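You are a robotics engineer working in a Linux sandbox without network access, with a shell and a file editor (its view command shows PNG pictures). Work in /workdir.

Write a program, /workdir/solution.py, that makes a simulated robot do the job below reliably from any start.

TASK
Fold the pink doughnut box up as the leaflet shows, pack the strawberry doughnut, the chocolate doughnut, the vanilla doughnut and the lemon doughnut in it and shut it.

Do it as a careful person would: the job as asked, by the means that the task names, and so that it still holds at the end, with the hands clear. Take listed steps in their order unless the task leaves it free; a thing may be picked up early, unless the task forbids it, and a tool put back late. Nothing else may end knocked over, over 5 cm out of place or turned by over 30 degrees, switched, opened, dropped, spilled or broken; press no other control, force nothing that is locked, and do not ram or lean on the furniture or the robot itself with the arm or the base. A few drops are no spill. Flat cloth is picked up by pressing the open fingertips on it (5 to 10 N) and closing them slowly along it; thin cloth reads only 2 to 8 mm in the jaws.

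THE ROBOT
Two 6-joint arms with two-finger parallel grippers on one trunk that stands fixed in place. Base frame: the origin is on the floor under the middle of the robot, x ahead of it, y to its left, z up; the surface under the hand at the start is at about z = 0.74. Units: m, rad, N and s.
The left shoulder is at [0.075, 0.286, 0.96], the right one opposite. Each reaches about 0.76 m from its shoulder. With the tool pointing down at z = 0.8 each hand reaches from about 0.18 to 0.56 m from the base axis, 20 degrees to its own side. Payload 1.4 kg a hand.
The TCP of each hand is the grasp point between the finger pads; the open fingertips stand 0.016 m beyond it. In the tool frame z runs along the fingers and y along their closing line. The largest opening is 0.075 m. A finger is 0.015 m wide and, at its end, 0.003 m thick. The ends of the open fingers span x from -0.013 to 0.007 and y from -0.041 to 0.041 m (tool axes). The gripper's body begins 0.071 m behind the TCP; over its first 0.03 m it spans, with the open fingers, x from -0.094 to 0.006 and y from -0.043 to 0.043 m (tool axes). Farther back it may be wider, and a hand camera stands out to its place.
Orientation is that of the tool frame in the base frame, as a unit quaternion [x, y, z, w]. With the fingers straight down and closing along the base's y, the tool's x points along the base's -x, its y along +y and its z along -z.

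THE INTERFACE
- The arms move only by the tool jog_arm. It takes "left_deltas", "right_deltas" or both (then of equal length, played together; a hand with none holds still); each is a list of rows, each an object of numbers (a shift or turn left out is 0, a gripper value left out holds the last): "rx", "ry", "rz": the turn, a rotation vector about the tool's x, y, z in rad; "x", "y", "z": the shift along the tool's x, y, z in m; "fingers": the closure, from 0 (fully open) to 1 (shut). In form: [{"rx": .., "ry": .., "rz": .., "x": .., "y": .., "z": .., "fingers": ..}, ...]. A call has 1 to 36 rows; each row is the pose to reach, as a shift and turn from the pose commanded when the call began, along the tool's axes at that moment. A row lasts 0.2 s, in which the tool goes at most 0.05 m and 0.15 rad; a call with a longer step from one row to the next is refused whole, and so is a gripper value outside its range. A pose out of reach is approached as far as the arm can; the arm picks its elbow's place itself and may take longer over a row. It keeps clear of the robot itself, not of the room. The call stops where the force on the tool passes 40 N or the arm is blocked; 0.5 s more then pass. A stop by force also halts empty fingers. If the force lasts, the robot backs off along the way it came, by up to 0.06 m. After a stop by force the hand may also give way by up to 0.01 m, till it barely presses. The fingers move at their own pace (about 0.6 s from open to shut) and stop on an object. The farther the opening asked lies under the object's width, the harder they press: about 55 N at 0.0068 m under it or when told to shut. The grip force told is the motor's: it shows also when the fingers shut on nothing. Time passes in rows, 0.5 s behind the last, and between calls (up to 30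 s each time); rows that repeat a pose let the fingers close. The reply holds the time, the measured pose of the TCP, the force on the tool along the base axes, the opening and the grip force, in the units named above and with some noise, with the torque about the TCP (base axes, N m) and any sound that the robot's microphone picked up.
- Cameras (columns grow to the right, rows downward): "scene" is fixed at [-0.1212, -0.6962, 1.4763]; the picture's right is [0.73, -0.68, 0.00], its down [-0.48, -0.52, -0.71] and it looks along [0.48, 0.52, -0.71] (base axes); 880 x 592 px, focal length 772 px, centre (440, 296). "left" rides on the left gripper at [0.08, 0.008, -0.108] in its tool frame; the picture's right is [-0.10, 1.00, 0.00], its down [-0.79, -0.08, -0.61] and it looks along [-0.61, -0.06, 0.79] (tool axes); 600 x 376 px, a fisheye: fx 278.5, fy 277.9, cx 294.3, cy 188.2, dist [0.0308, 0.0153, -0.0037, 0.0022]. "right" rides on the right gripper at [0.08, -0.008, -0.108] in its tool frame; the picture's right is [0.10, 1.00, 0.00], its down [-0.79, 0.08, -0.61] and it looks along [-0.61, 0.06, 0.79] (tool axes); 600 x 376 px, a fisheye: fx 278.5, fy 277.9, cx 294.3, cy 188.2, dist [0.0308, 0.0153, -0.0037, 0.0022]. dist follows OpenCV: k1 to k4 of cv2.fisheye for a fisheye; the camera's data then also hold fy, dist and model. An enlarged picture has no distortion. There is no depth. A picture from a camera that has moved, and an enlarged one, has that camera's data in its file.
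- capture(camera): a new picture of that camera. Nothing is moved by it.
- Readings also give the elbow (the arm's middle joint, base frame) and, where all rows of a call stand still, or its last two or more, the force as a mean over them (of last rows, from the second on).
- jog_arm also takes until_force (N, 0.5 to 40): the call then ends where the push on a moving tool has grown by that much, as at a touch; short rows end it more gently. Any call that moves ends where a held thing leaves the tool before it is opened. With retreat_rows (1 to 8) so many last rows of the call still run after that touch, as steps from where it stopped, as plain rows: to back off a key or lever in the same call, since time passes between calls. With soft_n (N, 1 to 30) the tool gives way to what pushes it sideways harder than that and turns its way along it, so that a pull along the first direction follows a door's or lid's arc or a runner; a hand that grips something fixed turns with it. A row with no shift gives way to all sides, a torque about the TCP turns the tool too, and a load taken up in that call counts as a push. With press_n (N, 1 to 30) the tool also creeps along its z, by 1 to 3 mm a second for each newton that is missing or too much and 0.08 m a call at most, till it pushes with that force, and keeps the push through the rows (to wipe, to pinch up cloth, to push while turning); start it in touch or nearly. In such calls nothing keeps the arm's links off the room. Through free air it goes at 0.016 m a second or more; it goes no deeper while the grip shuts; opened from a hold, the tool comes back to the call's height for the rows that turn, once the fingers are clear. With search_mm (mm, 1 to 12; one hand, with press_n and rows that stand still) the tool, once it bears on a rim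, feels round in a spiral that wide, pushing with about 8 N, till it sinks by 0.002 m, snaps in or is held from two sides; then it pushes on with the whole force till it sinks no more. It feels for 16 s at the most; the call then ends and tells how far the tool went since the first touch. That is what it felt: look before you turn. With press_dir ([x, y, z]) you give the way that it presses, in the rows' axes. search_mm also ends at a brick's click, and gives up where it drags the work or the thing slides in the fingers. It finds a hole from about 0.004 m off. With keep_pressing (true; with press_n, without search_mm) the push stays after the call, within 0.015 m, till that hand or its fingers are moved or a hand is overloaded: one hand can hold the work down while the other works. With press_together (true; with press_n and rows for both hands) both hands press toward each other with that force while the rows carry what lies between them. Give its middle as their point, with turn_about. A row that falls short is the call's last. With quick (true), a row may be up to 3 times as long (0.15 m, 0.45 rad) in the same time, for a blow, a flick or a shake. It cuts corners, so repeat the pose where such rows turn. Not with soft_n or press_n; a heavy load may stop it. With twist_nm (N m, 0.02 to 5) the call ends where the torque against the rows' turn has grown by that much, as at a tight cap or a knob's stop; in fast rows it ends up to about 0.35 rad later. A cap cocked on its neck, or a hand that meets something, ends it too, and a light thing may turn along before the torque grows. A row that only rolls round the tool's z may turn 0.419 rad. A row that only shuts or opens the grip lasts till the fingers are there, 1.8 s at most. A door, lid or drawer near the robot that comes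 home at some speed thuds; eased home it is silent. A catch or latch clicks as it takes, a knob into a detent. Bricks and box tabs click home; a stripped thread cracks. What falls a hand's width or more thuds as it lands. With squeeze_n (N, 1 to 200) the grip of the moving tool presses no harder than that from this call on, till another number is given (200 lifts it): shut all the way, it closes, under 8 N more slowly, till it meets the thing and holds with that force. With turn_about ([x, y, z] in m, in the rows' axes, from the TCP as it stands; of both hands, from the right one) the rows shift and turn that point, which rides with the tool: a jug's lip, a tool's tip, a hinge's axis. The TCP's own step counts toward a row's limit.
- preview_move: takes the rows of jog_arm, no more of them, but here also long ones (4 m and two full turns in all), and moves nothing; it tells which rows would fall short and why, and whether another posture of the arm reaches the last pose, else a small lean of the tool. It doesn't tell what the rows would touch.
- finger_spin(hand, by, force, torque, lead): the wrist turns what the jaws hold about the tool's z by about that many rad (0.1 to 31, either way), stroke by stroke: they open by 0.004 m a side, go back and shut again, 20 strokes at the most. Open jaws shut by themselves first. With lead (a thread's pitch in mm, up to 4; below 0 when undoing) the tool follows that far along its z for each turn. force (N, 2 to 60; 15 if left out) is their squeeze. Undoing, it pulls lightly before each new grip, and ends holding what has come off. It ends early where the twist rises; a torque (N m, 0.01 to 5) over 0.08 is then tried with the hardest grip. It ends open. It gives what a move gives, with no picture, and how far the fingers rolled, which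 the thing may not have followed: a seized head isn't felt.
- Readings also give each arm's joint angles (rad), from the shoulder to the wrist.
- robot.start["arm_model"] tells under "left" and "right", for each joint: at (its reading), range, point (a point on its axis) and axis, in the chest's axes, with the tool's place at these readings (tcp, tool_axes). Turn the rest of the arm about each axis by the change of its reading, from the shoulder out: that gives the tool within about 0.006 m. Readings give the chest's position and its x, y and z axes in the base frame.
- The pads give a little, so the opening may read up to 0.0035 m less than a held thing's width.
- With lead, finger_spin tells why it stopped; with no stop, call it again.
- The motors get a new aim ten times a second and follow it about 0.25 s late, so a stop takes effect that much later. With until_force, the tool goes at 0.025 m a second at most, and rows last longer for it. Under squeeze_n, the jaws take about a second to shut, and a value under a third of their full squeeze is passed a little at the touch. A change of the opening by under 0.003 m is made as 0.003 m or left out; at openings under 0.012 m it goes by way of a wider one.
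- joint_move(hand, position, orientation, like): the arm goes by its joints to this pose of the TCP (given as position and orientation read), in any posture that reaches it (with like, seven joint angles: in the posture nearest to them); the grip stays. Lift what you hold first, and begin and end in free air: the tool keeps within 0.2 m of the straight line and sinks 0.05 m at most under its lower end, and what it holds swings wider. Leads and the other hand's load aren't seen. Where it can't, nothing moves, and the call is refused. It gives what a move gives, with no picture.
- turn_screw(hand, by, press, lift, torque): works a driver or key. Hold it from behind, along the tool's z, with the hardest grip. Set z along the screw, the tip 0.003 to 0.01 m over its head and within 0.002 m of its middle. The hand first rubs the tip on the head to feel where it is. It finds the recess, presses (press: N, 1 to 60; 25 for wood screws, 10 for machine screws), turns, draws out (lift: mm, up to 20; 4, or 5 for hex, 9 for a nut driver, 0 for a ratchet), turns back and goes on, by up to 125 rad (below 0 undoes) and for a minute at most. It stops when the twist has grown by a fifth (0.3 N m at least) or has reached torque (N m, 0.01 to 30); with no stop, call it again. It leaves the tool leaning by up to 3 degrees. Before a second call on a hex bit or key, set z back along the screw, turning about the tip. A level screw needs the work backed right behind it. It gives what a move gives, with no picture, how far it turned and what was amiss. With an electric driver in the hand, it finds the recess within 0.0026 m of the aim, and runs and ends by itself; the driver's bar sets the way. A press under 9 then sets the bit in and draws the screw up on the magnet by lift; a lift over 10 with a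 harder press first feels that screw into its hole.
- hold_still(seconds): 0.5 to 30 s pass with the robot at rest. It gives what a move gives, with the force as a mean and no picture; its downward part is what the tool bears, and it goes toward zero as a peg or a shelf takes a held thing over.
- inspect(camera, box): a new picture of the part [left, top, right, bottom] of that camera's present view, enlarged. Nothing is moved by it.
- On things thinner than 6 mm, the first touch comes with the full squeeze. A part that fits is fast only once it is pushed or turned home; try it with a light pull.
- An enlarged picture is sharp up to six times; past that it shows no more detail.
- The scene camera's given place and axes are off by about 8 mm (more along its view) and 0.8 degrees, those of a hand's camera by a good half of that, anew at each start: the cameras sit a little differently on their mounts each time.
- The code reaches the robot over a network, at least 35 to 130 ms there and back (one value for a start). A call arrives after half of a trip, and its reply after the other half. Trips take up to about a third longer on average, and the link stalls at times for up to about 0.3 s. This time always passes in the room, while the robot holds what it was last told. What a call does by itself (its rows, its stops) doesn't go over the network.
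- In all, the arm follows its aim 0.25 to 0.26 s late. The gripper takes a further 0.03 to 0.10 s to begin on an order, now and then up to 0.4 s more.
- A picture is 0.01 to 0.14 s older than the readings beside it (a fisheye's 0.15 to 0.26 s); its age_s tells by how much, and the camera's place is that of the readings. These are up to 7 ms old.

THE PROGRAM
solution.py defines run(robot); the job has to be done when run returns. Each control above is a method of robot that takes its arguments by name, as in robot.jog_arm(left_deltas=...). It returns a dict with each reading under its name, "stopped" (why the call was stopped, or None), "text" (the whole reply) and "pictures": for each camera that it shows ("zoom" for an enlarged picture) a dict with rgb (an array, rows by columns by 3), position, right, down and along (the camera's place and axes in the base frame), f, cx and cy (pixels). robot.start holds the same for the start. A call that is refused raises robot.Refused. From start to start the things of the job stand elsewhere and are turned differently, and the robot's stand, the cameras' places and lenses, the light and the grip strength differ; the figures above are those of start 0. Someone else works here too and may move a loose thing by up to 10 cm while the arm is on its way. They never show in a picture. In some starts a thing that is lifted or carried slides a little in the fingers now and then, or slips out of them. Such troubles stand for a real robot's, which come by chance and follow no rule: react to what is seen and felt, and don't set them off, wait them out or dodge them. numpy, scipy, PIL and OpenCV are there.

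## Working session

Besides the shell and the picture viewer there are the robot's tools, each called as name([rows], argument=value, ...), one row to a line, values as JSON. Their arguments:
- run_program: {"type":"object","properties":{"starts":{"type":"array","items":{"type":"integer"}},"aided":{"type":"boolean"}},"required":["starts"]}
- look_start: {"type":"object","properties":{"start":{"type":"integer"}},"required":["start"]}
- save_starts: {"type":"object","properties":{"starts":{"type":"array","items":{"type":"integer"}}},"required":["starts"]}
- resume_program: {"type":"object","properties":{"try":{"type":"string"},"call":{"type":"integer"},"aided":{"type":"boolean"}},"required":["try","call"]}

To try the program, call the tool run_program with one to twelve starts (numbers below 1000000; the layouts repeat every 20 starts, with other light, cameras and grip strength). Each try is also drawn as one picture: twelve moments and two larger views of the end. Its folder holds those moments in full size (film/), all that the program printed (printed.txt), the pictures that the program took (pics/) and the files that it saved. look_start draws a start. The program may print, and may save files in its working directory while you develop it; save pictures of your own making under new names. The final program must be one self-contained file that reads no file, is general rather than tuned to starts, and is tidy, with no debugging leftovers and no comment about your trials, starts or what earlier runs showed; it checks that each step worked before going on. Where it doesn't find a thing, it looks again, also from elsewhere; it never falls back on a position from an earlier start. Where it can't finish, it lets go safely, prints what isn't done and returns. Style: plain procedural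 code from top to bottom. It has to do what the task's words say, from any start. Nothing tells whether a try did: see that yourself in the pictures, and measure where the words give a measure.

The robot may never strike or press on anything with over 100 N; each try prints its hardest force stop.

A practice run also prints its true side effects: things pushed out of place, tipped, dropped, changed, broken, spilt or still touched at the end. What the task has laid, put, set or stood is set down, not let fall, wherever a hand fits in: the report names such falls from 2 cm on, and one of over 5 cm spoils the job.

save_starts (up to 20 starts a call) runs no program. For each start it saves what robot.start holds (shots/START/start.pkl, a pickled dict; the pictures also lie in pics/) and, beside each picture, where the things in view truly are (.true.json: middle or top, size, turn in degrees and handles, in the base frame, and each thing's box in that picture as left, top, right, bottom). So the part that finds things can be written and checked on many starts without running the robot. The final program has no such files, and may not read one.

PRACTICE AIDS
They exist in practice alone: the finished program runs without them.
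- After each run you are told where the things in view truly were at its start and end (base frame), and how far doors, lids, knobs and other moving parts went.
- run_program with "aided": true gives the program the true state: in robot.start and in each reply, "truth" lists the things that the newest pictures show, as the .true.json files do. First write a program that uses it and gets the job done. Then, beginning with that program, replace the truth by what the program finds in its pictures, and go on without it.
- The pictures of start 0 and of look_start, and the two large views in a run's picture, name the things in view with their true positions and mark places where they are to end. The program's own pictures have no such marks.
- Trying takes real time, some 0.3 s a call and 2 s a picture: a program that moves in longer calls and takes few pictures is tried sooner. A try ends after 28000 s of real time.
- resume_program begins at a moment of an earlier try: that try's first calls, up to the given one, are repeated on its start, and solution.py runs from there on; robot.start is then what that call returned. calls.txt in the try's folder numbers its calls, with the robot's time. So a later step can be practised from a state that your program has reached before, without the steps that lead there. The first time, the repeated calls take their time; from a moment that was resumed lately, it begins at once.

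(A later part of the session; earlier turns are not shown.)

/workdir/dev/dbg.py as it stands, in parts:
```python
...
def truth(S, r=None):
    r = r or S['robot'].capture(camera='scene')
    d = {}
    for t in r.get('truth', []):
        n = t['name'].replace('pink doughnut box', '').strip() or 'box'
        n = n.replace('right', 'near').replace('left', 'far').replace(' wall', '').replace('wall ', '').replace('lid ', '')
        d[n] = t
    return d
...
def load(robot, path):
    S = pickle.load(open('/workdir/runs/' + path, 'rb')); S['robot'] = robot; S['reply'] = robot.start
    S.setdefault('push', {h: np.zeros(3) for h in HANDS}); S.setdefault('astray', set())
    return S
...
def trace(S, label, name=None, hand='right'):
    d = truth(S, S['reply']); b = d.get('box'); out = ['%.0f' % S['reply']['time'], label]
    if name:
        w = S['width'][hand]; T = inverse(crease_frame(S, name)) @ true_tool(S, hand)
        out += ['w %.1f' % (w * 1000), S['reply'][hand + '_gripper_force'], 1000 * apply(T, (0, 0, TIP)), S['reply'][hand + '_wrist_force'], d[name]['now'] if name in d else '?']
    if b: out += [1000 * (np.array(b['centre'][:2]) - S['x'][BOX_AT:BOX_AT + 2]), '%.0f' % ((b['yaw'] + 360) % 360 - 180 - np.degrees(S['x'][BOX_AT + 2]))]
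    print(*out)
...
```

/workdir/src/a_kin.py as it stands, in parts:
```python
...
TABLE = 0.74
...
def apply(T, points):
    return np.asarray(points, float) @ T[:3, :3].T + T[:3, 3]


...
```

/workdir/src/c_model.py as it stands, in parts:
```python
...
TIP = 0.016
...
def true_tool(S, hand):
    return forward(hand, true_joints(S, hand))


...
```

```bash
cd /workdir; cat src/a_kin.py src/b_box.py src/c_model.py src/d_see.py; ls runs/027_start2 runs/027_start2/film runs/027_start2/pics
```

```text
import cv2
import numpy as np
from scipy.spatial.transform import Rotation

HANDS = ("left", "right")
TABLE = 0.74
UP = np.array([0.0, 0.0, 1.0])


# ---------------------------------------------------------------- frames

def unit(v):
    v = np.asarray(v, float)
    return v / np.linalg.norm(v)


def turn(axis, angle):
    return cv2.Rodrigues(unit(axis) * angle)[0]


def frame(R=np.eye(3), p=(0, 0, 0)):
    T = np.eye(4)
    T[:3, :3], T[:3, 3] = R, p
    return T


def shifted(T, shift):
    return frame(p=shift) @ T


def inverse(T):
    return frame(T[:3, :3].T, -T[:3, :3].T @ T[:3, 3])


def apply(T, points):
    return np.asarray(points, float) @ T[:3, :3].T + T[:3, 3]


def twist(v):
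    """The frame of a small motion: shift v[:3] and rotation vector v[3:]."""
    return frame(cv2.Rodrigues(np.array(v[3:], float))[0], v[:3])


def untwist(T):
    return np.r_[T[:3, 3], Rotation.from_matrix(T[:3, :3]).as_rotvec()]


def swing(point, axis, angle):
    """The motion that turns about a line."""
    R = turn(axis, angle)
    return frame(R, np.asarray(point) - R @ point)


def on_table(x, y, yaw):
    return frame(turn(UP, yaw), (x, y, TABLE))


# ---------------------------------------------------------------- the arms' kinematics

ARM_BASE = {"left": np.array([0.06, 0.3, 0.96]), "right": np.array([0.06, -0.3, 0.96])}
SHOULDER, UPPER_ARM, WRIST = 0.02, 0.264, 0.074
FOREARM, FOREARM_BEND = np.hypot(0.245, 0.06), np.arctan2(0.06, 0.245)
WRIST_TO_TCP = np.array([0.044, 0.0, 0.1663])
JOINT_LOW = np.array([-2.5, -1.53, 0.04, -1.53, -1.53, -2.05])
JOINT_HIGH = np.array([2.5, 2.05, 3.05, 1.53, 1.53, 2.05])


def joints_read(reply, hand):
    """The six joint angles, counted alike for both arms."""
    q = reply[hand + "_joint angles"]
    s = 1.0 if hand == "left" else -1.0
    return np.array([-s * q[0], q[1], q[3], q[4], s * (q[5] - np.pi / 2), s * q[6]])


def arm_chain(hand, q):
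    """The tool's frame, and a point on each joint's axis with that axis."""
    out = np.array([np.cos(q[0]), np.sin(q[0]), 0.0])
    side = np.array([-out[1], out[0], 0.0])
    lean = (q[1], q[1] + q[2] - FOREARM_BEND, q[1] + q[2] + q[3])
    points = [ARM_BASE[hand], ARM_BASE[hand] + SHOULDER * out]
    for length, angle in zip((UPPER_ARM, FOREARM, WRIST), lean):
        points.append(points[-1] + length * (np.sin(angle) * out + np.cos(angle) * UP))
    link = np.sin(lean[2]) * out + np.cos(lean[2]) * UP
    across = np.cross(link, side)
    z = np.cos(q[4]) * link + np.sin(q[4]) * side
    y = np.cos(q[4]) * side - np.sin(q[4]) * link
    x = -np.cos(q[5]) * across - np.sin(q[5]) * y
    R = np.column_stack([x, np.cross(z, x), z])
    axes = np.array([UP, side, side, side, across, -z])
    return frame(R, points[-1] + R @ WRIST_TO_TCP), np.array(points + points[-1:]), axes


def forward(hand, q):
    return arm_chain(hand, q)[0]


def backward(hand, T):
    """The joint angles of a tool frame, and the room left to the nearest limit (below 0: out of reach)."""
    R = T[:3, :3]
    w = T[:3, 3] - R @ WRIST_TO_TCP - ARM_BASE[hand]
    q1 = np.arctan2(w[1], w[0])
    out = np.array([np.cos(q1), np.sin(q1), 0.0])
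    side = np.array([-out[1], out[0], 0.0])
    q5 = np.arcsin(np.clip(R[:, 2] @ side, -1, 1))
    lean = np.arctan2(R[:, 2] @ out, R[2, 2]) % (2 * np.pi)
    link = np.sin(lean) * out + np.cos(lean) * UP
    y = np.cos(q5) * side - np.sin(q5) * link
    across = -np.cos(lean) * out + np.sin(lean) * UP
    q6 = np.arctan2(-R[:, 0] @ y, -R[:, 0] @ across)
    r, h = (w - WRIST * link) @ out - SHOULDER, w[2] - WRIST * link[2]
    cosine = (r * r + h * h - UPPER_ARM ** 2 - FOREARM ** 2) / (2 * UPPER_ARM * FOREARM)
    bend = np.arccos(np.clip(cosine, -1, 1))
    q2 = np.arctan2(r, h) - np.arctan2(FOREARM * np.sin(bend), UPPER_ARM + FOREARM * np.cos(bend))
    q3 = bend + FOREARM_BEND
    q = np.array([q1, q2, q3, lean - q2 - q3, q5, q6])
    return q, min(np.min(q - JOINT_LOW), np.min(JOINT_HIGH - q), 3.0 * (0.96 - cosine))


def room_at(q):
    """How far these joint angles are from the nearest limit or from the stretched arm."""
    return min(np.min(q - JOINT_LOW), np.min(JOINT_HIGH - q), q[2] - FOREARM_BEND - 0.28)


# ---------------------------------------------------------------- the blank
# Box frame: origin on the table under the floor's middle, y to the front wall, x to the far side.

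CARD = 0.003


def make_panels():
    """Each panel: its parent, a point on its crease, the way out from the crease, its flat outline."""
    def mirrored(half):
        return half + [(-x, y) for x, y in half[::-1]]

    table = {
        "floor": (None, (0, 0), (0, 1), mirrored([(91.5, -96.5), (91.5, 96.5)])),
        "front": ("floor", (0, 96.5), (0, 1), mirrored([(90.5, 96.5), (92.3, 101), (92.3, 144.6)])),
        "top": ("front", (0, 144.6), (0, 1), mirrored([(88.3, 144.6), (88.3, 151.3)])),
        "inner": ("top", (0, 151.3), (0, 1), mirrored(
            [(88.4, 151.3), (85.4, 196.2), (67.6, 196.2), (65.9, 199.1), (34.5, 199.1), (32.8, 196.2)])),
        "back": ("floor", (0, -96.5), (0, -1), mirrored([(90.8, -144.5), (90.8, -96.5)])),
        "lid": ("back", (0, -144.5), (0, -1), mirrored([(87.3, -326.6), (87.3, -144.5)])),
        "flap": ("lid", (0, -326.6), (0, -1), mirrored([(70.5, -365.8), (81.8, -326.6)])),
    }
    for name, s in (("near", -1), ("far", 1)):
        for part, parent, point, way, outline in (
                ("side", "floor", (91.5, 0), (1, 0), [(91.5, -93.1), (138.9, -93.1), (138.9, 93.1), (91.5, 93.1)]),
                ("front ear", name + " side", (116, 93.1), (0, 1),
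                 [(94.4, 93.1), (137, 93.1), (137, 132.5), (127.1, 152.1), (94.4, 152.1)]),
                ("back ear", name + " side", (116, -93.1), (0, -1),
                 [(94.4, -147.7), (127.2, -147.7), (137, -128), (137, -93.1), (94.4, -93.1)]),
                ("wing", "lid", (87.3, -235), (1, 0),
                 [(87.3, -319.3), (126.6, -303.7), (126.6, -193.5), (118.6, -178), (111.1, -166.2), (102.9, -157.4),
                  (94.4, -151.5), (87.3, -150.2)])):
            table[name + " " + part] = (parent, (s * point[0], point[1]), (s * way[0], way[1]),
                                        [(s * x, y) for x, y in outline][::s])
    return {name: {"parent": parent, "point": np.r_[np.array(point) / 1000, CARD / 2], "way": np.r_[way, 0.0],
                   "axis": np.cross(np.r_[way, 0.0], UP), "outline": np.array(outline, float) / 1000}
            for name, (parent, point, way, outline) in table.items()}


PANELS = make_panels()
SLOTS = [np.array([(s * 31.9, 87.8), (s * 31.9, 92), (s * 68.5, 92), (s * 68.5, 87.8)][::s]) / 1000 for s in (-1, 1)]


def panel_frames(angles):
    """For each panel the motion from its flat place to its folded one, in the box frame."""
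    frames = {"floor": np.eye(4)}
    for name, panel in PANELS.items():
        if panel["parent"]:
            frames[name] = frames[panel["parent"]] @ swing(panel["point"], panel["axis"], angles.get(name, 0.0))
    return frames


# ---------------------------------------------------------------- what is known of the arms, cameras and box
# One estimate with its covariance holds each arm's errors, the cameras' mounts, the box's place and its creases.

CREASES = [name for name in PANELS if name != "floor"]
ARM_AT = {"left": 0, "right": 30}
SCENE_AT, BOX_AT, CREASE_AT = 60, 66, 69
# For each joint: zero error, camera mount, sag under load, play under load, play against the motor.
ARM_GUESS = np.r_[np.zeros(12), 0, 1.5, 0.3, 6, 5, 5, 0, 0, 0, 2, 1.5, 3, -3, -1.2, 0, -0.5, -1, -1] / 1000
ARM_DOUBT = np.r_[10, 30, 30, 40, 40, 40, 3, 3, 5, 8, 8, 8, 0.1, 1, 1.5, 4, 6, 6,
                  0.1, 0.1, 0.1, 1.5, 1.5, 3, 1.5, 0.7, 0.7, 0.7, 1, 1] / 1000
STIFFNESS = np.array([80.0, 80.0, 80.0, 40.0, 10.0, 10.0])
TIP = 0.016


def camera_frame(picture):
    U, _, V = np.linalg.svd(np.column_stack([picture["right"], picture["down"], picture["along"]]))
    return frame(U @ V, picture["position"])


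def tool_read(reply, hand):
    return frame(Rotation.from_quat(reply[hand + "_orientation"]).as_matrix(), reply[hand + "_position"])


def new_state(robot):
    start = robot.start
    doubt = np.r_[ARM_DOUBT, ARM_DOUBT, 0.007, 0.007, 0.012, [0.012] * 3, 0.1, 0.1, 0.5, [0.002] * len(CREASES)]
    S = {"robot": robot, "x": np.r_[ARM_GUESS, ARM_GUESS, np.zeros(9 + len(CREASES))], "P": np.diag(doubt ** 2),
         "q": {}, "aim": {}, "width": {}, "mount": {}, "drag": {}, "way": {}, "push": {}, "astray": set()}
    note_readings(S, start)
    for hand in HANDS:
        S["aim"][hand] = S["q"][hand].copy()
        S["mount"][hand] = inverse(tool_read(start, hand)) @ camera_frame(start["pictures"][hand])
        S["drag"][hand] = np.array([np.zeros(6), np.ones(6)])
        S["way"][hand], S["push"][hand] = np.zeros(6), np.zeros(3)
    return S


def note_readings(S, reply):
    S["reply"] = reply
    for hand in HANDS:
        q = joints_read(reply, hand)
        T, points, axes = arm_chain(hand, q)
        J = np.c_[np.cross(axes, T[:3, 3] - points) / 0.0002, axes / 0.0015].T
        miss = np.r_[(reply[hand + "_position"] - T[:3, 3]) / 0.0002,
                     untwist(tool_read(reply, hand) @ inverse(T))[3:] / 0.0015]
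        S["q"][hand] = q + np.linalg.solve(J.T @ J + np.eye(6) / 0.0015 ** 2, J.T @ miss)
        S["width"][hand] = reply[hand + "_grip_width"]


def push_torques(hand, q, push):
    """The torques about the joints of a push: a force at the fingertips' middle, and maybe a torque."""
    T, points, axes = arm_chain(hand, q)
    torque = push[3:] if len(push) > 3 else 0.0
    return np.sum(axes * (np.cross(apply(T, (0, 0, TIP)) - points, push[:3]) + torque), axis=1)


def weight_torques(hand, q):
    T, points, axes = arm_chain(hand, q)
    centres = np.array([(points[1] + points[2]) / 2, (points[2] + points[3]) / 2, 0.3 * points[3] + 0.7 * points[4],
                        apply(T, (-0.044, 0, -0.16)), apply(T, (-0.04, 0, -0.085))])
    weights = 9.81 * np.array([1.2, 1.0, 0.45, 0.4, 0.55])
    arms = np.einsum("jk,jlk->jl", axes, np.cross(centres[None] - points[:, None], -UP))
    return np.sum(arms * weights * (np.arange(2, 7)[None] > np.arange(6)[:, None]), axis=1)


def joint_errors(errors, load, lead):
    """How far the links lie from the motors' readings, under this load and with the aim leading by so much."""
    return (errors[:6] + errors[12:18] * load + errors[18:24] * np.tanh(load / 0.05)
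            + errors[24:30] * np.tanh(lead / 0.005))


def arm_errors(S, hand):
    return S["x"][ARM_AT[hand]:ARM_AT[hand] + 30]


def load_and_lead(S, hand):
    """The torques on the joints, and how far the aims lead beyond what the hand's push takes."""
    q = S["q"][hand]
    torques = push_torques(hand, q, S["push"][hand])
    return weight_torques(hand, q) - torques, S["aim"][hand] - q - torques / STIFFNESS


def true_joints(S, hand):
    return S["q"][hand] + joint_errors(arm_errors(S, hand), *load_and_lead(S, hand))


def true_tool(S, hand):
    return forward(hand, true_joints(S, hand))


def box_frame(S):
    return on_table(*S["x"][BOX_AT:BOX_AT + 3])


def crease_angles(S):
    return dict(zip(CREASES, S["x"][CREASE_AT:]))


def expect(S, index, value, doubt):
    """Replace what is known of one number by a guess."""
    S["x"][index] = value
    S["P"][index, :] = S["P"][:, index] = 0.0
    S["P"][index, index] = doubt ** 2


def expect_crease(S, name, degrees, doubt):
    expect(S, CREASE_AT + CREASES.index(name), np.radians(degrees), np.radians(doubt))


def box_may_have_moved(S, shift):
    for k, doubt in enumerate((shift, shift, 6 * shift)):
        S["P"][BOX_AT + k, BOX_AT + k] += doubt ** 2


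def crease_frame(S, name, degrees=0.0):
    """The frame of a panel when folded so far: origin on its crease, x out along it, z off its inner face."""
    panel = PANELS[name]
    flat = frame(np.column_stack([panel["way"], -panel["axis"], UP]), panel["point"])
    return box_frame(S) @ panel_frames(crease_angles(S))[panel["parent"]] @ flat @ folded(degrees)


def folded(degrees):
    return frame(turn((0, -1, 0), np.radians(degrees)))


def degrees_of(S, name):
    return np.degrees(crease_angles(S)[name])


# ---------------------------------------------------------------- seeing the box

def project(picture, points):
    """Pixels of points that are given in the camera's frame."""
    x, y, z = points[..., 0], points[..., 1], points[..., 2]
    if picture.get("model") == "fisheye":
        r = np.hypot(x, y) + 1e-12
        t = np.arctan2(r, z)
        scale = t * np.polyval(np.r_[picture["dist"][::-1], 1.0], np.minimum(t, 1.5) ** 2) / r
    else:
        scale = 1 / np.maximum(z, 1e-3)
    return np.stack([picture["cx"] - 0.5 + picture["f"] * scale * x,
                     picture["cy"] - 0.5 + picture.get("fy", picture["f"]) * scale * y], axis=-1)


def sample(image, pixels):
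    """The image's values at these pixels, and zero outside."""
    pixels = np.clip(pixels, -100, 3000).astype(np.float32)
    flat = pixels.reshape(len(pixels), -1, 2)
    return cv2.remap(image, flat[..., 0], flat[..., 1], cv2.INTER_LINEAR).reshape(pixels.shape[:-1])


def inside_outline(outline, points, margin=0.0):
    hull = cv2.convexHull(np.float32(outline))[:, 0].astype(float)
    edges = np.roll(hull, -1, axis=0) - hull
    normals = np.c_[edges[:, 1], -edges[:, 0]] / np.linalg.norm(edges, axis=1)[:, None]
    return np.all(points[..., :2] @ normals.T - np.sum(hull * normals, axis=1) < margin, axis=-1)


def make_rim():
    """Points along the card's cut edges: panel, flat place, outward normal."""
    rim = []
    for index, (name, panel) in enumerate(PANELS.items()):
        for outline in [panel["outline"]] + (SLOTS if name == "floor" else []):
            for a, b in zip(outline, np.roll(outline, -1, axis=0)):
                length = np.linalg.norm(b - a)
                normal = np.array([b[1] - a[1], a[0] - b[0]]) / length
                count = int(length / 0.004)
                for k in range(count):
                    p = a + (b - a) * (k + 0.5) / count
                    joined = [other for key, other in PANELS.items()
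                              if (other["parent"] == name or key == panel["parent"])
                              and inside_outline(other["outline"], p + 0.001 * normal)]
                    if not joined:
                        rim.append(np.r_[index, p, 0, normal, 0])
    rim = np.array(rim)
    return rim[:, 0].astype(int), rim[:, 1:4], rim[:, 4:7]


RIM_PANEL, RIM_POINT, RIM_NORMAL = make_rim()
CARRIES = np.eye(len(PANELS), dtype=bool)
for _child, _panel in enumerate(PANELS.values()):
    if _panel["parent"]:
        CARRIES[:, _child] |= CARRIES[:, list(PANELS).index(_panel["parent"])]


def first_hit(frames, eye, points):
    """Along the rays from the eye through the points: the share of the way to the first panel met, and its index."""
    share, hit = np.full(len(points), np.inf), np.full(len(points), -1)
    for index, (name, panel) in enumerate(PANELS.items()):
        back = inverse(frames[name])
        e, p = apply(back, eye), apply(back, points)
        for face in (0.0, CARD):
            t = (face - e[2]) / np.where(np.abs(p[:, 2] - e[2]) < 1e-9, 1e-9, p[:, 2] - e[2])
            spot = e + t[:, None] * (p - e)
            meets = (t > 0) & (t < share) & inside_outline(panel["outline"], spot)
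            if name == "floor":
                meets &= ~(inside_outline(SLOTS[0], spot) | inside_outline(SLOTS[1], spot))
            share[meets], hit[meets] = t[meets], index
    return share, hit


def visible_rim(angles, eye):
    """The rim points at which, seen from the eye, the pink face ends against something that is not pink."""
    frames = panel_frames(angles)
    F = np.array(list(frames.values()))[RIM_PANEL]
    R = F[:, :3, :3]
    normal, face = np.einsum("nij,nj->ni", R, RIM_NORMAL), R[:, :, 2]
    point = np.einsum("nij,nj->ni", R, RIM_POINT) + F[:, :3, 3]
    from_top = np.sum((eye - point) * face, axis=1) > CARD / 2
    flat = RIM_POINT + np.outer(from_top * CARD, UP)
    point += face * (from_top * CARD)[:, None]
    distance = np.linalg.norm(eye - point, axis=1)
    sight = (eye - point) / distance[:, None]
    tangent = np.cross(face, normal)
    across = np.cross(tangent, sight)
    across *= (np.sign(np.sum(across * normal, axis=1)) / np.linalg.norm(across, axis=1))[:, None]
    clear = first_hit(frames, eye, point - 0.002 * normal)[0] > 1 - 0.002 / distance
    clear &= first_hit(frames, eye, point + 0.001 * across)[0] > 1 - 0.004 / distance
    bare = (first_hit(frames, eye, point + 0.0035 * across)[1] < 0) | (np.sum(sight * normal, axis=1) > 0.5)
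    keep = clear & bare & (np.abs(np.sum(sight * face, axis=1)) > 0.15)
    return RIM_PANEL[keep], flat[keep], RIM_NORMAL[keep]


def pinkness(picture):
    """How pink each pixel is, and where the dark robot hides the view."""
    rgb = picture["rgb"].astype(np.float32)
    pink = cv2.GaussianBlur((rgb[..., 0] + rgb[..., 2]) / 2 - rgb[..., 1], (0, 0), 0.6)
    bright = cv2.GaussianBlur(rgb.max(axis=2), (0, 0), 1.0)
    card = np.median(bright[pink >= np.percentile(pink, 97)])
    dark = cv2.morphologyEx(np.uint8(bright < 0.42 * card), cv2.MORPH_OPEN, np.ones((7, 7)))
    seen = cv2.erode(1 - dark, np.ones((9, 9)), borderValue=0)
    return pink / np.percentile(pink, 97), seen.astype(np.float32)


def camera_model(S, camera, picture):
    """A function that gives the camera's true frame for an estimate."""
    if camera == "scene":
        return lambda x: camera_frame(picture) @ twist(x[SCENE_AT:SCENE_AT + 6])
    q = S["q"][camera]
    load, lead = load_and_lead(S, camera)

    def true_frame(x):
        errors = x[ARM_AT[camera]:ARM_AT[camera] + 30]
        return forward(camera, q + joint_errors(errors, load, lead)) @ S["mount"][camera] @ twist(errors[6:12])
    return true_frame


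def fit_box(S, camera, picture, reach=12):
    """Update the estimate by the card's edges in a picture; gives the share of them that was found."""
    pink, seen = pinkness(picture)
    true_frame = camera_model(S, camera, picture)
    size = len(S["x"])
    shake = np.r_[[0.0005] * 3, [0.002] * 3] * (0.1 if camera == "scene" else 1.0)
    prior = np.linalg.inv(np.block([[S["P"], np.zeros((size, 6))], [np.zeros((6, size)), np.diag(shake ** 2)]]))
    guess = np.r_[S["x"], np.zeros(6)]
    x = guess.copy()
    own = range(SCENE_AT, SCENE_AT + 6) if camera == "scene" else range(ARM_AT[camera], ARM_AT[camera] + 30)
    placing = np.r_[own, BOX_AT:BOX_AT + 3, size:size + 6]

    def view(x):
        return inverse(true_frame(x) @ twist(x[size:])) @ on_table(*x[BOX_AT:BOX_AT + 3])

    for radius in [r for r in (40, 28, 18, 12, 8, 5, 3, 3) if r <= reach]:
        V = view(x)
        angles = dict(zip(CREASES, x[CREASE_AT:size]))
        panel, flat, normal = visible_rim(angles, inverse(V)[:3, 3])
        frames = V @ np.array(list(panel_frames(angles).values()))
        R = frames[panel, :3, :3]
        points = np.einsum("nij,nj->ni", R, flat) + frames[panel, :3, 3]
        pixels = project(picture, points)
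        slope = np.stack([project(picture, points + 1e-5 * e) - pixels for e in np.eye(3)], axis=-1) / 1e-5
        along = np.einsum("nij,njk,nk->ni", slope, R, np.cross(UP, normal))
        out = np.c_[along[:, 1], -along[:, 0]] / np.linalg.norm(along, axis=1)[:, None]
        out *= np.sign(np.einsum("ni,nij,njk,nk->n", out, slope, R, normal))[:, None]
        steps = np.arange(-radius - 2, radius + 2.1, 0.5)
        line = pixels[:, None] + steps[None, :, None] * out[:, None]
        values, clear = sample(pink, line), sample(seen, line)
        fall = (values[:, :-4] - values[:, 4:]) * (clear[:, 2:-2] > 0.9)
        fall = (fall[:, :-2] + fall[:, 1:-1] + fall[:, 2:]) / 3
        steps = steps[3:-3]
        best = np.clip(np.argmax(fall * np.exp(-0.5 * (steps / radius) ** 2), axis=1), 1, len(steps) - 2)
        a, b, c = (fall[np.arange(len(best)), best + k] for k in (-1, 0, 1))
        miss = steps[best] + np.clip(0.25 * (a - c) / np.minimum(a - 2 * b + c, -1e-6), -0.5, 0.5)
        shown = (clear[:, clear.shape[1] // 2] > 0.9) & (np.hypot(points[:, 0], points[:, 1]) < 2.2 * points[:, 2])
        found = shown & (b > 0.2)
        pull = np.einsum("ni,nij->nj", out, slope)
        J = np.zeros((len(points), size + 6))
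        shifts = np.array([untwist(view(x + 1e-6 * np.eye(size + 6)[k]) @ inverse(V)) / 1e-6 for k in placing])
        J[:, placing] = np.c_[pull, np.cross(points, pull)] @ shifts.T
        for k, name in enumerate(CREASES):
            F = frames[k + 1]
            moves = np.cross(F[:3, :3] @ PANELS[name]["axis"], points - apply(F, PANELS[name]["point"]))
            J[:, CREASE_AT + k] = np.sum(pull * moves, axis=1) * CARRIES[k + 1, panel]
        step = np.zeros(size + 6)
        for scale in (radius, radius / 2, radius / 4, radius / 6, radius / 6):
            weight = found / (1 + ((miss - J @ step) / max(scale, 0.7)) ** 2) ** 2
            noise = max(0.7, scale) ** 2
            H = prior + J.T @ (J * weight[:, None]) / noise
            step = np.linalg.solve(H, J.T @ (weight * miss) / noise - prior @ (x - guess))
        x += step
    S["x"], S["P"] = x[:size], np.linalg.inv(H)[:size, :size]
    S["dbg"] = (pixels, weight, shown, panel)
    return np.sum(weight > 0.3) / max(np.sum(shown), 30)


def look(S, camera, reach=12):
    picture = S["robot"].capture(camera=camera)["pictures"][camera]
    return fit_box(S, camera, picture, reach)


def fit_fingertips(S, hand):
    """Update the camera's mount by where the open or shut fingertips show."""
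    picture = S["robot"].inspect(camera=hand, box=[200, 90, 400, 230])["pictures"]["zoom"]
    bright = picture["rgb"].max(axis=2)
    dark = cv2.morphologyEx(np.uint8(bright < 0.55 * np.median(bright[:280])), cv2.MORPH_OPEN, np.ones((5, 5)))
    labels = cv2.connectedComponents(dark)[1]
    half = S["width"][hand] / 2 + 0.002
    at = ARM_AT[hand] + 6
    for y in ((-half, half) if half > 0.005 else (0.0,)):
        def pixel(mount):
            return project(picture, apply(inverse(S["mount"][hand] @ twist(mount)), (0.005, y, TIP)))
        mount = S["x"][at:at + 6]
        guess = pixel(mount)
        rows, columns = np.nonzero(np.isin(labels, np.setdiff1d(labels[-1], [0])))
        near = (np.abs(columns - guess[0]) < 60) & (np.abs(rows - guess[1]) < 70)
        if near.sum() < 200:
            return False
        top = rows[near].min()
        miss = np.array([columns[near & (rows < top + 6)].mean(), top]) - guess
        J = np.zeros((2, len(S["x"])))
        J[:, at:at + 6] = np.column_stack([(pixel(mount + 1e-6 * e) - guess) / 1e-6 for e in np.eye(6)])
        spread = J @ S["P"] @ J.T + 1.5 ** 2 * np.eye(2)
        if miss @ np.linalg.solve(spread, miss) > 25:
            return False
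        gain = S["P"] @ J.T @ np.linalg.inv(spread)
        S["x"], S["P"] = S["x"] + gain @ miss, S["P"] - gain @ spread @ gain.T
    return True
runs/027_start2:
S.pkl
calls.txt
film
film.png
log.pkl
pics
printed.txt
solution.py

runs/027_start2/film:
00_34s.png
01_40s.png
02_58s.png
03_71s.png
04_84s.png
05_95s.png
06_116s.png
07_132s.png
08_148s.png
09_166s.png
10_199s.png
11_219s.png

runs/027_start2/pics:
026_scene.json
026_scene.png
028_right.json
028_right.png
040_right.json
040_right.png
048_right.json
048_right.png
059_right.json
059_right.png
067_right.json
067_right.png
078_right.json
078_right.png
084_right.json
084_right.png
096_right.json
096_right.png
105_right.json
105_right.png
116_right.json
116_right.png
127_right.json
127_right.png
134_right.json
134_right.png
141_right.json
141_right.png
148_right.json
148_right.png
```

View /workdir/runs/027_start2/film.png

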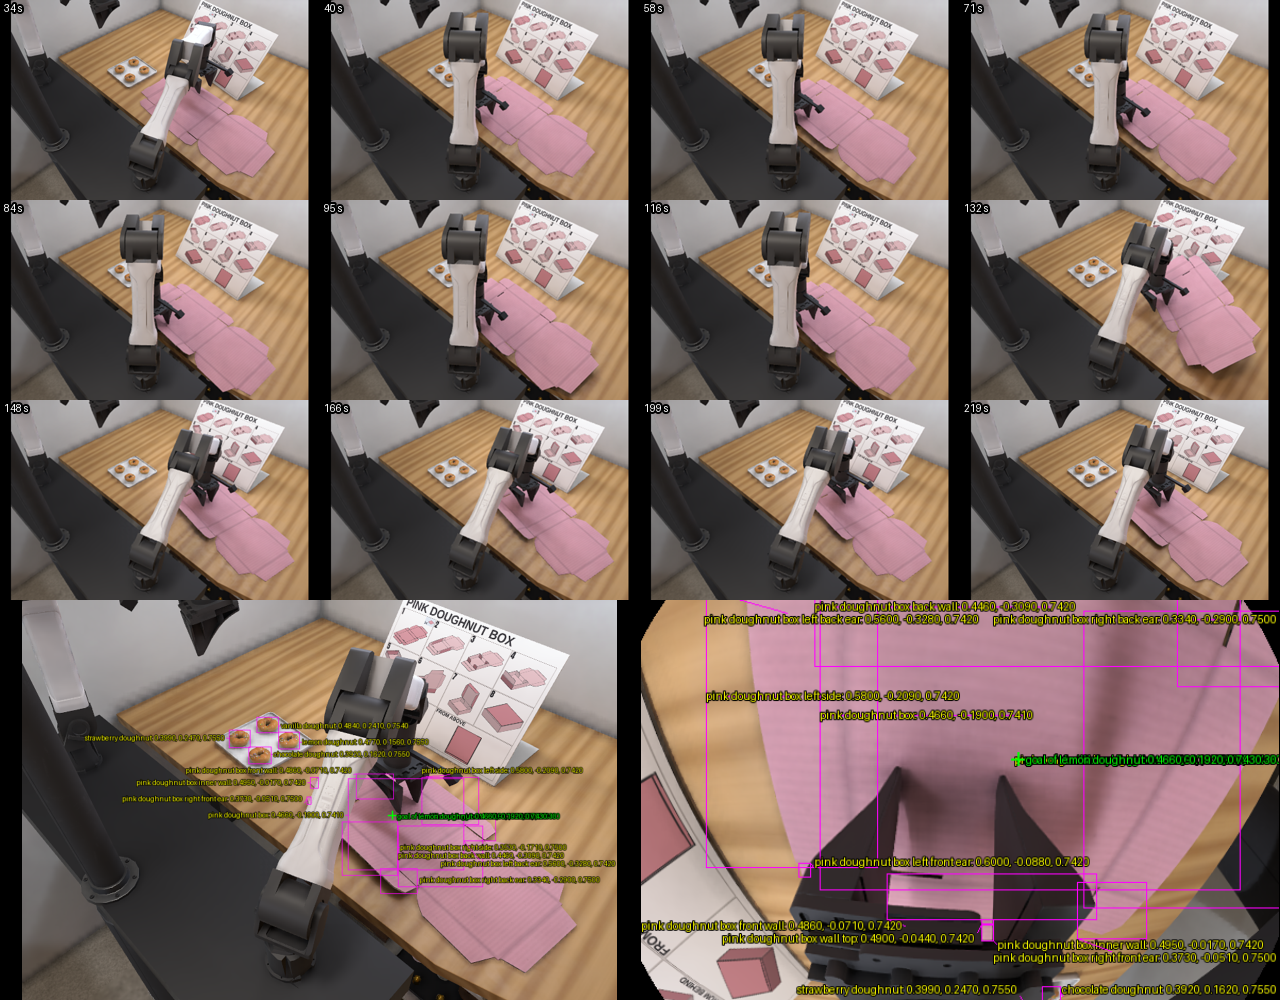

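```bash
cd /workdir; head -50 runs/027_start2/calls.txt | cut -c1-200; cat > dev/showlog.py <<'E'
import sys,pickle,glob
src=''.join(open(f).read() for f in sorted(glob.glob('/workdir/src/[a-y]_*.py')))
exec(src)
np.set_printoptions(precision=1, suppress=True, linewidth=200)
L=pickle.load(open('/workdir/runs/%s/log.pkl'%sys.argv[1],'rb'))
a,b=float(sys.argv[2]),float(sys.argv[3]); h=sys.argv[4] if len(sys.argv)>4 else 'right'
for e in L:
    r=e['reply']
    if not a<=r['time']<=b: continue
    S=dict(e); 
    T=true_tool(S,h); t={x['name'].replace('pink doughnut box','').strip() or 'box':x for x in r.get('truth',[])}
    print('%.1f'%r['time'], 1000*(apply(T,(0,0,TIP))-(0,0,TABLE)), np.round(T[:3,2],2).tolist(), 'w %.1f'%(1000*r[h+'_grip_width']), r[h+'_gripper_force'], r[h+'_wrist_force'], t['box']['centre'][:2] if 'box' in t else '', {k:v['now'] for k,v in t.items() if abs(v.get('now',0))>1})
E
python3 dev/showlog.py 027_start2 30 92
```

```text
1 3.2 s jog_arm
2 7.2 s jog_arm
3 7.3 s capture
4 7.6 s inspect
5 12.1 s jog_arm
6 12.2 s capture
7 12.6 s inspect
8 16.0 s jog_arm
9 18.6 s jog_arm
10 18.8 s capture
11 23.2 s jog_arm
12 23.3 s capture
13 23.6 s inspect
14 28.1 s jog_arm
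15 28.2 s capture
16 28.5 s inspect
17 33.6 s jog_arm
18 33.7 s capture
19 34.0 s capture
20 37.7 s jog_arm
21 37.8 s capture
22 39.8 s jog_arm
23 41.2 s jog_arm
24 42.4 s jog_arm
25 44.4 s jog_arm
26 46.6 s jog_arm
27 51.2 s hold_still
28 52.9 s jog_arm
29 56.4 s jog_arm
30 56.5 s capture
31 58.3 s jog_arm
32 59.8 s jog_arm
33 61.6 s jog_arm
34 62.5 s joint_move
35 64.0 s jog_arm
36 64.1 s capture
37 66.1 s jog_arm
38 67.5 s jog_arm
39 68.7 s jog_arm
40 71.1 s jog_arm
41 73.1 s jog_arm
42 77.8 s hold_still
43 78.8 s jog_arm
44 82.3 s jog_arm
45 82.5 s capture
46 84.2 s jog_arm
47 85.5 s jog_arm
48 87.4 s jog_arm
49 88.3 s joint_move
50 89.7 s jog_arm
37.7 [ 335.4 -136.5   65.5] [-0.01, -0.0, -1.0] w 70.3 0.0 [3.6, 1.2, -1.5] [0.439, -0.141] {}
39.8 [ 328.5 -133.8   14.8] [0.05, -0.0, -1.0] w 58.3 0.1 [0.0, 0.0, 2.5] [0.439, -0.141] {}
41.2 [ 325.5 -135.8    1.8] [0.04, -0.01, -1.0] w 58.2 0.1 [-0.3, -0.2, 8.3] [0.439, -0.141] {}
42.4 [ 326.7 -135.7    1.9] [0.05, -0.01, -1.0] w 46.7 2.5 [1.3, 1.6, 7.6] [0.44, -0.141] {}
44.4 [ 325.9 -137.7    1.2] [0.05, -0.01, -1.0] w 44.9 11.8 [-3.8, 0.6, 23.5] [0.44, -0.141] {}
46.6 [ 329.8 -137.2   19.9] [-0.64, 0.03, -0.77] w 43.9 13.1 [0.3, 1.5, 14.3] [0.44, -0.141] {'right side': 42.0}
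51.2 [ 329.3 -137.9   20.1] [-0.65, 0.03, -0.76] w 43.7 12.3 [0.5, 0.8, 13.2] [0.44, -0.141] {'right side': 42.0}
52.9 [ 327.2 -137.1   22.3] [-0.66, 0.03, -0.75] w 49.7 0.1 [2.0, 0.5, -1.6] [0.44, -0.141] {'right side': 19.2}
56.4 [ 311.5 -128.3   12.3] [-0.02, 0.01, -1.0] w 70.3 0.4 [2.4, 2.1, -1.0] [0.411, -0.154] {'right side': 17.0}
58.3 [ 314.8 -126.5   -0.3] [0.03, -0.01, -1.0] w 56.9 0.1 [-8.4, 1.6, 29.1] [0.42, -0.156] {'right side': 16.1}
59.8 [ 315.2 -125.9    1.9] [0.04, -0.03, -1.0] w 57.2 0.1 [-1.7, 0.5, 8.1] [0.42, -0.156] {'right side': 16.3}
61.6 [ 317.9 -125.    68.7] [0.05, -0.03, -1.0] w 57.3 0.1 [1.1, 0.5, -2.4] [0.42, -0.156] {'right side': 16.3}
62.5 [ 316.4 -126.6   68.5] [0.04, -0.03, -1.0] w 57.3 0.0 [-0.4, -0.4, -0.4] [0.42, -0.156] {'right side': 16.3}
64.0 [ 337.3 -140.1   69.6] [-0.01, -0.0, -1.0] w 70.3 0.1 [-3.4, -2.2, 0.3] [0.42, -0.156] {'right side': 16.3}
66.1 [ 315.8 -152.5   20.8] [0.02, -0.01, -1.0] w 59.3 0.0 [0.5, 0.1, 2.0] [0.42, -0.156] {'right side': 16.3}
67.5 [ 312.1 -152.7    4.2] [0.01, -0.02, -1.0] w 59.3 0.1 [0.5, -0.4, 2.5] [0.42, -0.156] {'right side': 16.1}
68.7 [ 312.4 -152.3    5.1] [0.02, -0.01, -1.0] w 47.3 0.0 [1.7, 1.3, -1.6] [0.424, -0.157] {'right side': 16.1}
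71.1 [ 309.6 -152.3    2.5] [0.0, -0.01, -1.0] w 43.7 5.9 [-2.3, 0.8, 20.0] [0.424, -0.157] {'right side': 16.0}
73.1 [ 316.8 -152.7   20.4] [-0.68, 0.03, -0.73] w 43.5 5.0 [-0.9, 0.6, 11.5] [0.424, -0.157] {'right side': 59.1}
77.8 [ 315.4 -153.8   21. ] [-0.7, 0.03, -0.72] w 43.5 4.1 [-0.7, 0.2, 11.0] [0.424, -0.157] {'right side': 59.5}
78.8 [ 316.9 -152.7   19.6] [-0.7, 0.04, -0.72] w 43.5 3.9 [1.0, 1.4, 0.8] [0.424, -0.157] {'right side': 59.8}
82.3 [ 286.  -148.9    4.6] [-0.05, -0.0, -1.0] w 70.3 0.1 [2.9, -0.2, 0.7] [0.387, -0.169] {'right side': 28.1}
84.2 [ 290.7 -147.2    0.3] [0.01, -0.03, -1.0] w 53.5 0.1 [-8.9, 3.4, 30.5] [0.393, -0.171] {'right side': 27.9}
85.5 [ 290.  -148.     1.8] [0.02, -0.06, -1.0] w 54.1 0.0 [-2.5, 1.5, 7.7] [0.394, -0.171] {'right side': 27.9}
87.4 [ 296.8 -145.9   75.7] [0.04, -0.04, -1.0] w 54.3 0.0 [-0.1, -0.2, -0.8] [0.398, -0.17] {'right side': 28.3}
88.3 [ 295.3 -147.1   75.9] [0.04, -0.05, -1.0] w 54.3 0.1 [-0.3, -0.3, -0.7] [0.398, -0.17] {'right side': 28.3}
89.7 [ 320.2 -154.4   77.7] [-0.0, -0.0, -1.0] w 70.3 0.1 [-2.9, -1.2, -0.5] [0.398, -0.17] {'right side': 28.3}
92.0 [ 297.3 -160.9   25.2] [0.03, -0.02, -1.0] w 55.4 0.6 [0.8, 0.6, 2.8] [0.399, -0.17] {'right side': 26.8}
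```

```bash
cd /workdir; cat > /tmp/t1.py <<'E'
import sys,pickle,glob
exec(''.join(open(f).read() for f in sorted(glob.glob('/workdir/src/[a-y]_*.py'))))
np.set_printoptions(precision=3, suppress=True, linewidth=200)
s=pickle.load(open('shots/2/start.pkl','rb'))
for j in s['arm_model']['right']['joints'] if 'joints' in s['arm_model']['right'] else s['arm_model']['right']: print(j)
L=pickle.load(open('/workdir/runs/027_start2/log.pkl','rb'))
for e in L:
    r=e['reply']
    if 44<r['time']<60: print(r['time'], e['aim']['right'], e['q']['right'], r['stopped'])
print(L[5]['reply'].keys())
E
python3 /tmp/t1.py
```

```text
at
range
point
axis
slides
tcp
tool_axes
44.4 [0.667 0.653 2.123 0.415 0.056 0.828] [0.668 0.567 2.078 0.481 0.001 0.816] None
46.6 [0.455 1.195 1.195 1.398 0.366 1.198] [0.462 1.12  1.171 1.485 0.366 1.137] None
51.2 [0.455 1.195 1.195 1.398 0.366 1.198] [0.461 1.124 1.166 1.495 0.368 1.147] None
52.9 [0.433 1.092 0.942 1.751 0.344 1.171] [0.46  1.13  1.148 1.534 0.378 1.15 ] None
56.4 [0.641 0.431 1.937 0.769 0.028 0.842] [0.676 0.537 2.053 0.572 0.058 0.798] None
58.3 [0.635 0.56  2.01  0.58  0.002 0.843] [0.7   0.569 2.073 0.497 0.008 0.771] None
59.8 [0.635 0.608 2.029 0.545 0.052 0.841] [ 0.71   0.579  2.054  0.519 -0.008  0.761] stopped in row 4 (right hand): the force on the tool passed its limit at 41 N (the readings are from after the stop); the commanded pose is now the measured one
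dict_keys(['stopped', 'time', 'left_position', 'left_orientation', 'left_wrist_force', 'left_torque', 'left_grip_width', 'left_gripper_force', 'left_joint angles', 'left_elbow', 'right_position', 'right_orientation', 'right_wrist_force', 'right_torque', 'right_grip_width', 'right_gripper_force', 'right_joint angles', 'right_elbow', "right joints allow a turn about the tool's z of", 'chest position', 'chest axes', 'truth'])
```

```bash
cd /workdir; cat > /tmp/t1.py <<'E'
import sys,pickle,glob
import numpy as np
s=pickle.load(open('shots/2/start.pkl','rb'))
for h in ('left','right'): print(s['arm_model'][h]['range'], s['arm_model'][h]['slides'])
print(s['text'][:1500] if 'text' in s else s.keys())
E
python3 /tmp/t1.py
```

```text
[[-2.58309, 3.01942], [-1.53589, 2.05949], [0.0, 0.0], [0.03491, 3.05433], [-1.53589, 1.53589], [0.03491, 3.10669], [-2.05949, 2.05949]] [False, False, False, False, False, False, False]
[[-2.58309, 3.01942], [-1.53589, 2.05949], [0.0, 0.0], [0.03491, 3.05433], [-1.53589, 1.53589], [0.03491, 3.10669], [-2.05949, 2.05949]] [False, False, False, False, False, False, False]
time: 0.0
left_position: [0.3594, 0.1646, 0.9517]
left_orientation: [0.004, 1.0, 0.004, 0.004]
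left_wrist_force: [-0.9, 1.3, -1.4]
left_torque: [0.01, 0.02, 0.01]
left_grip_width: 0.075
left_gripper_force: 0.0
left_joint angles: [0.38, 0.372, 0.0, 1.494, 1.271, 1.58, 0.37]
left_elbow: [0.168, 0.2569, 1.206]
right_position: [0.3111, -0.1149, 0.9521]
right_orientation: [-0.004, 1.0, 0.007, -0.001]
right_wrist_force: [-0.3, -0.7, -0.4]
right_torque: [0.03, -0.01, 0.0]
right_grip_width: 0.075
right_gripper_force: 0.1
right_joint angles: [0.555, 0.291, 0.0, 1.6, 1.244, 1.559, 0.546]
right_elbow: [0.1419, -0.249, 1.213]
chest position: [-0.0001, -0.0001, 0.9601]
chest axes: [[1.0, -0.0004, 0.0], [0.0004, 1.0, 0.0], [0.0, 0.0, 1.0]]
```

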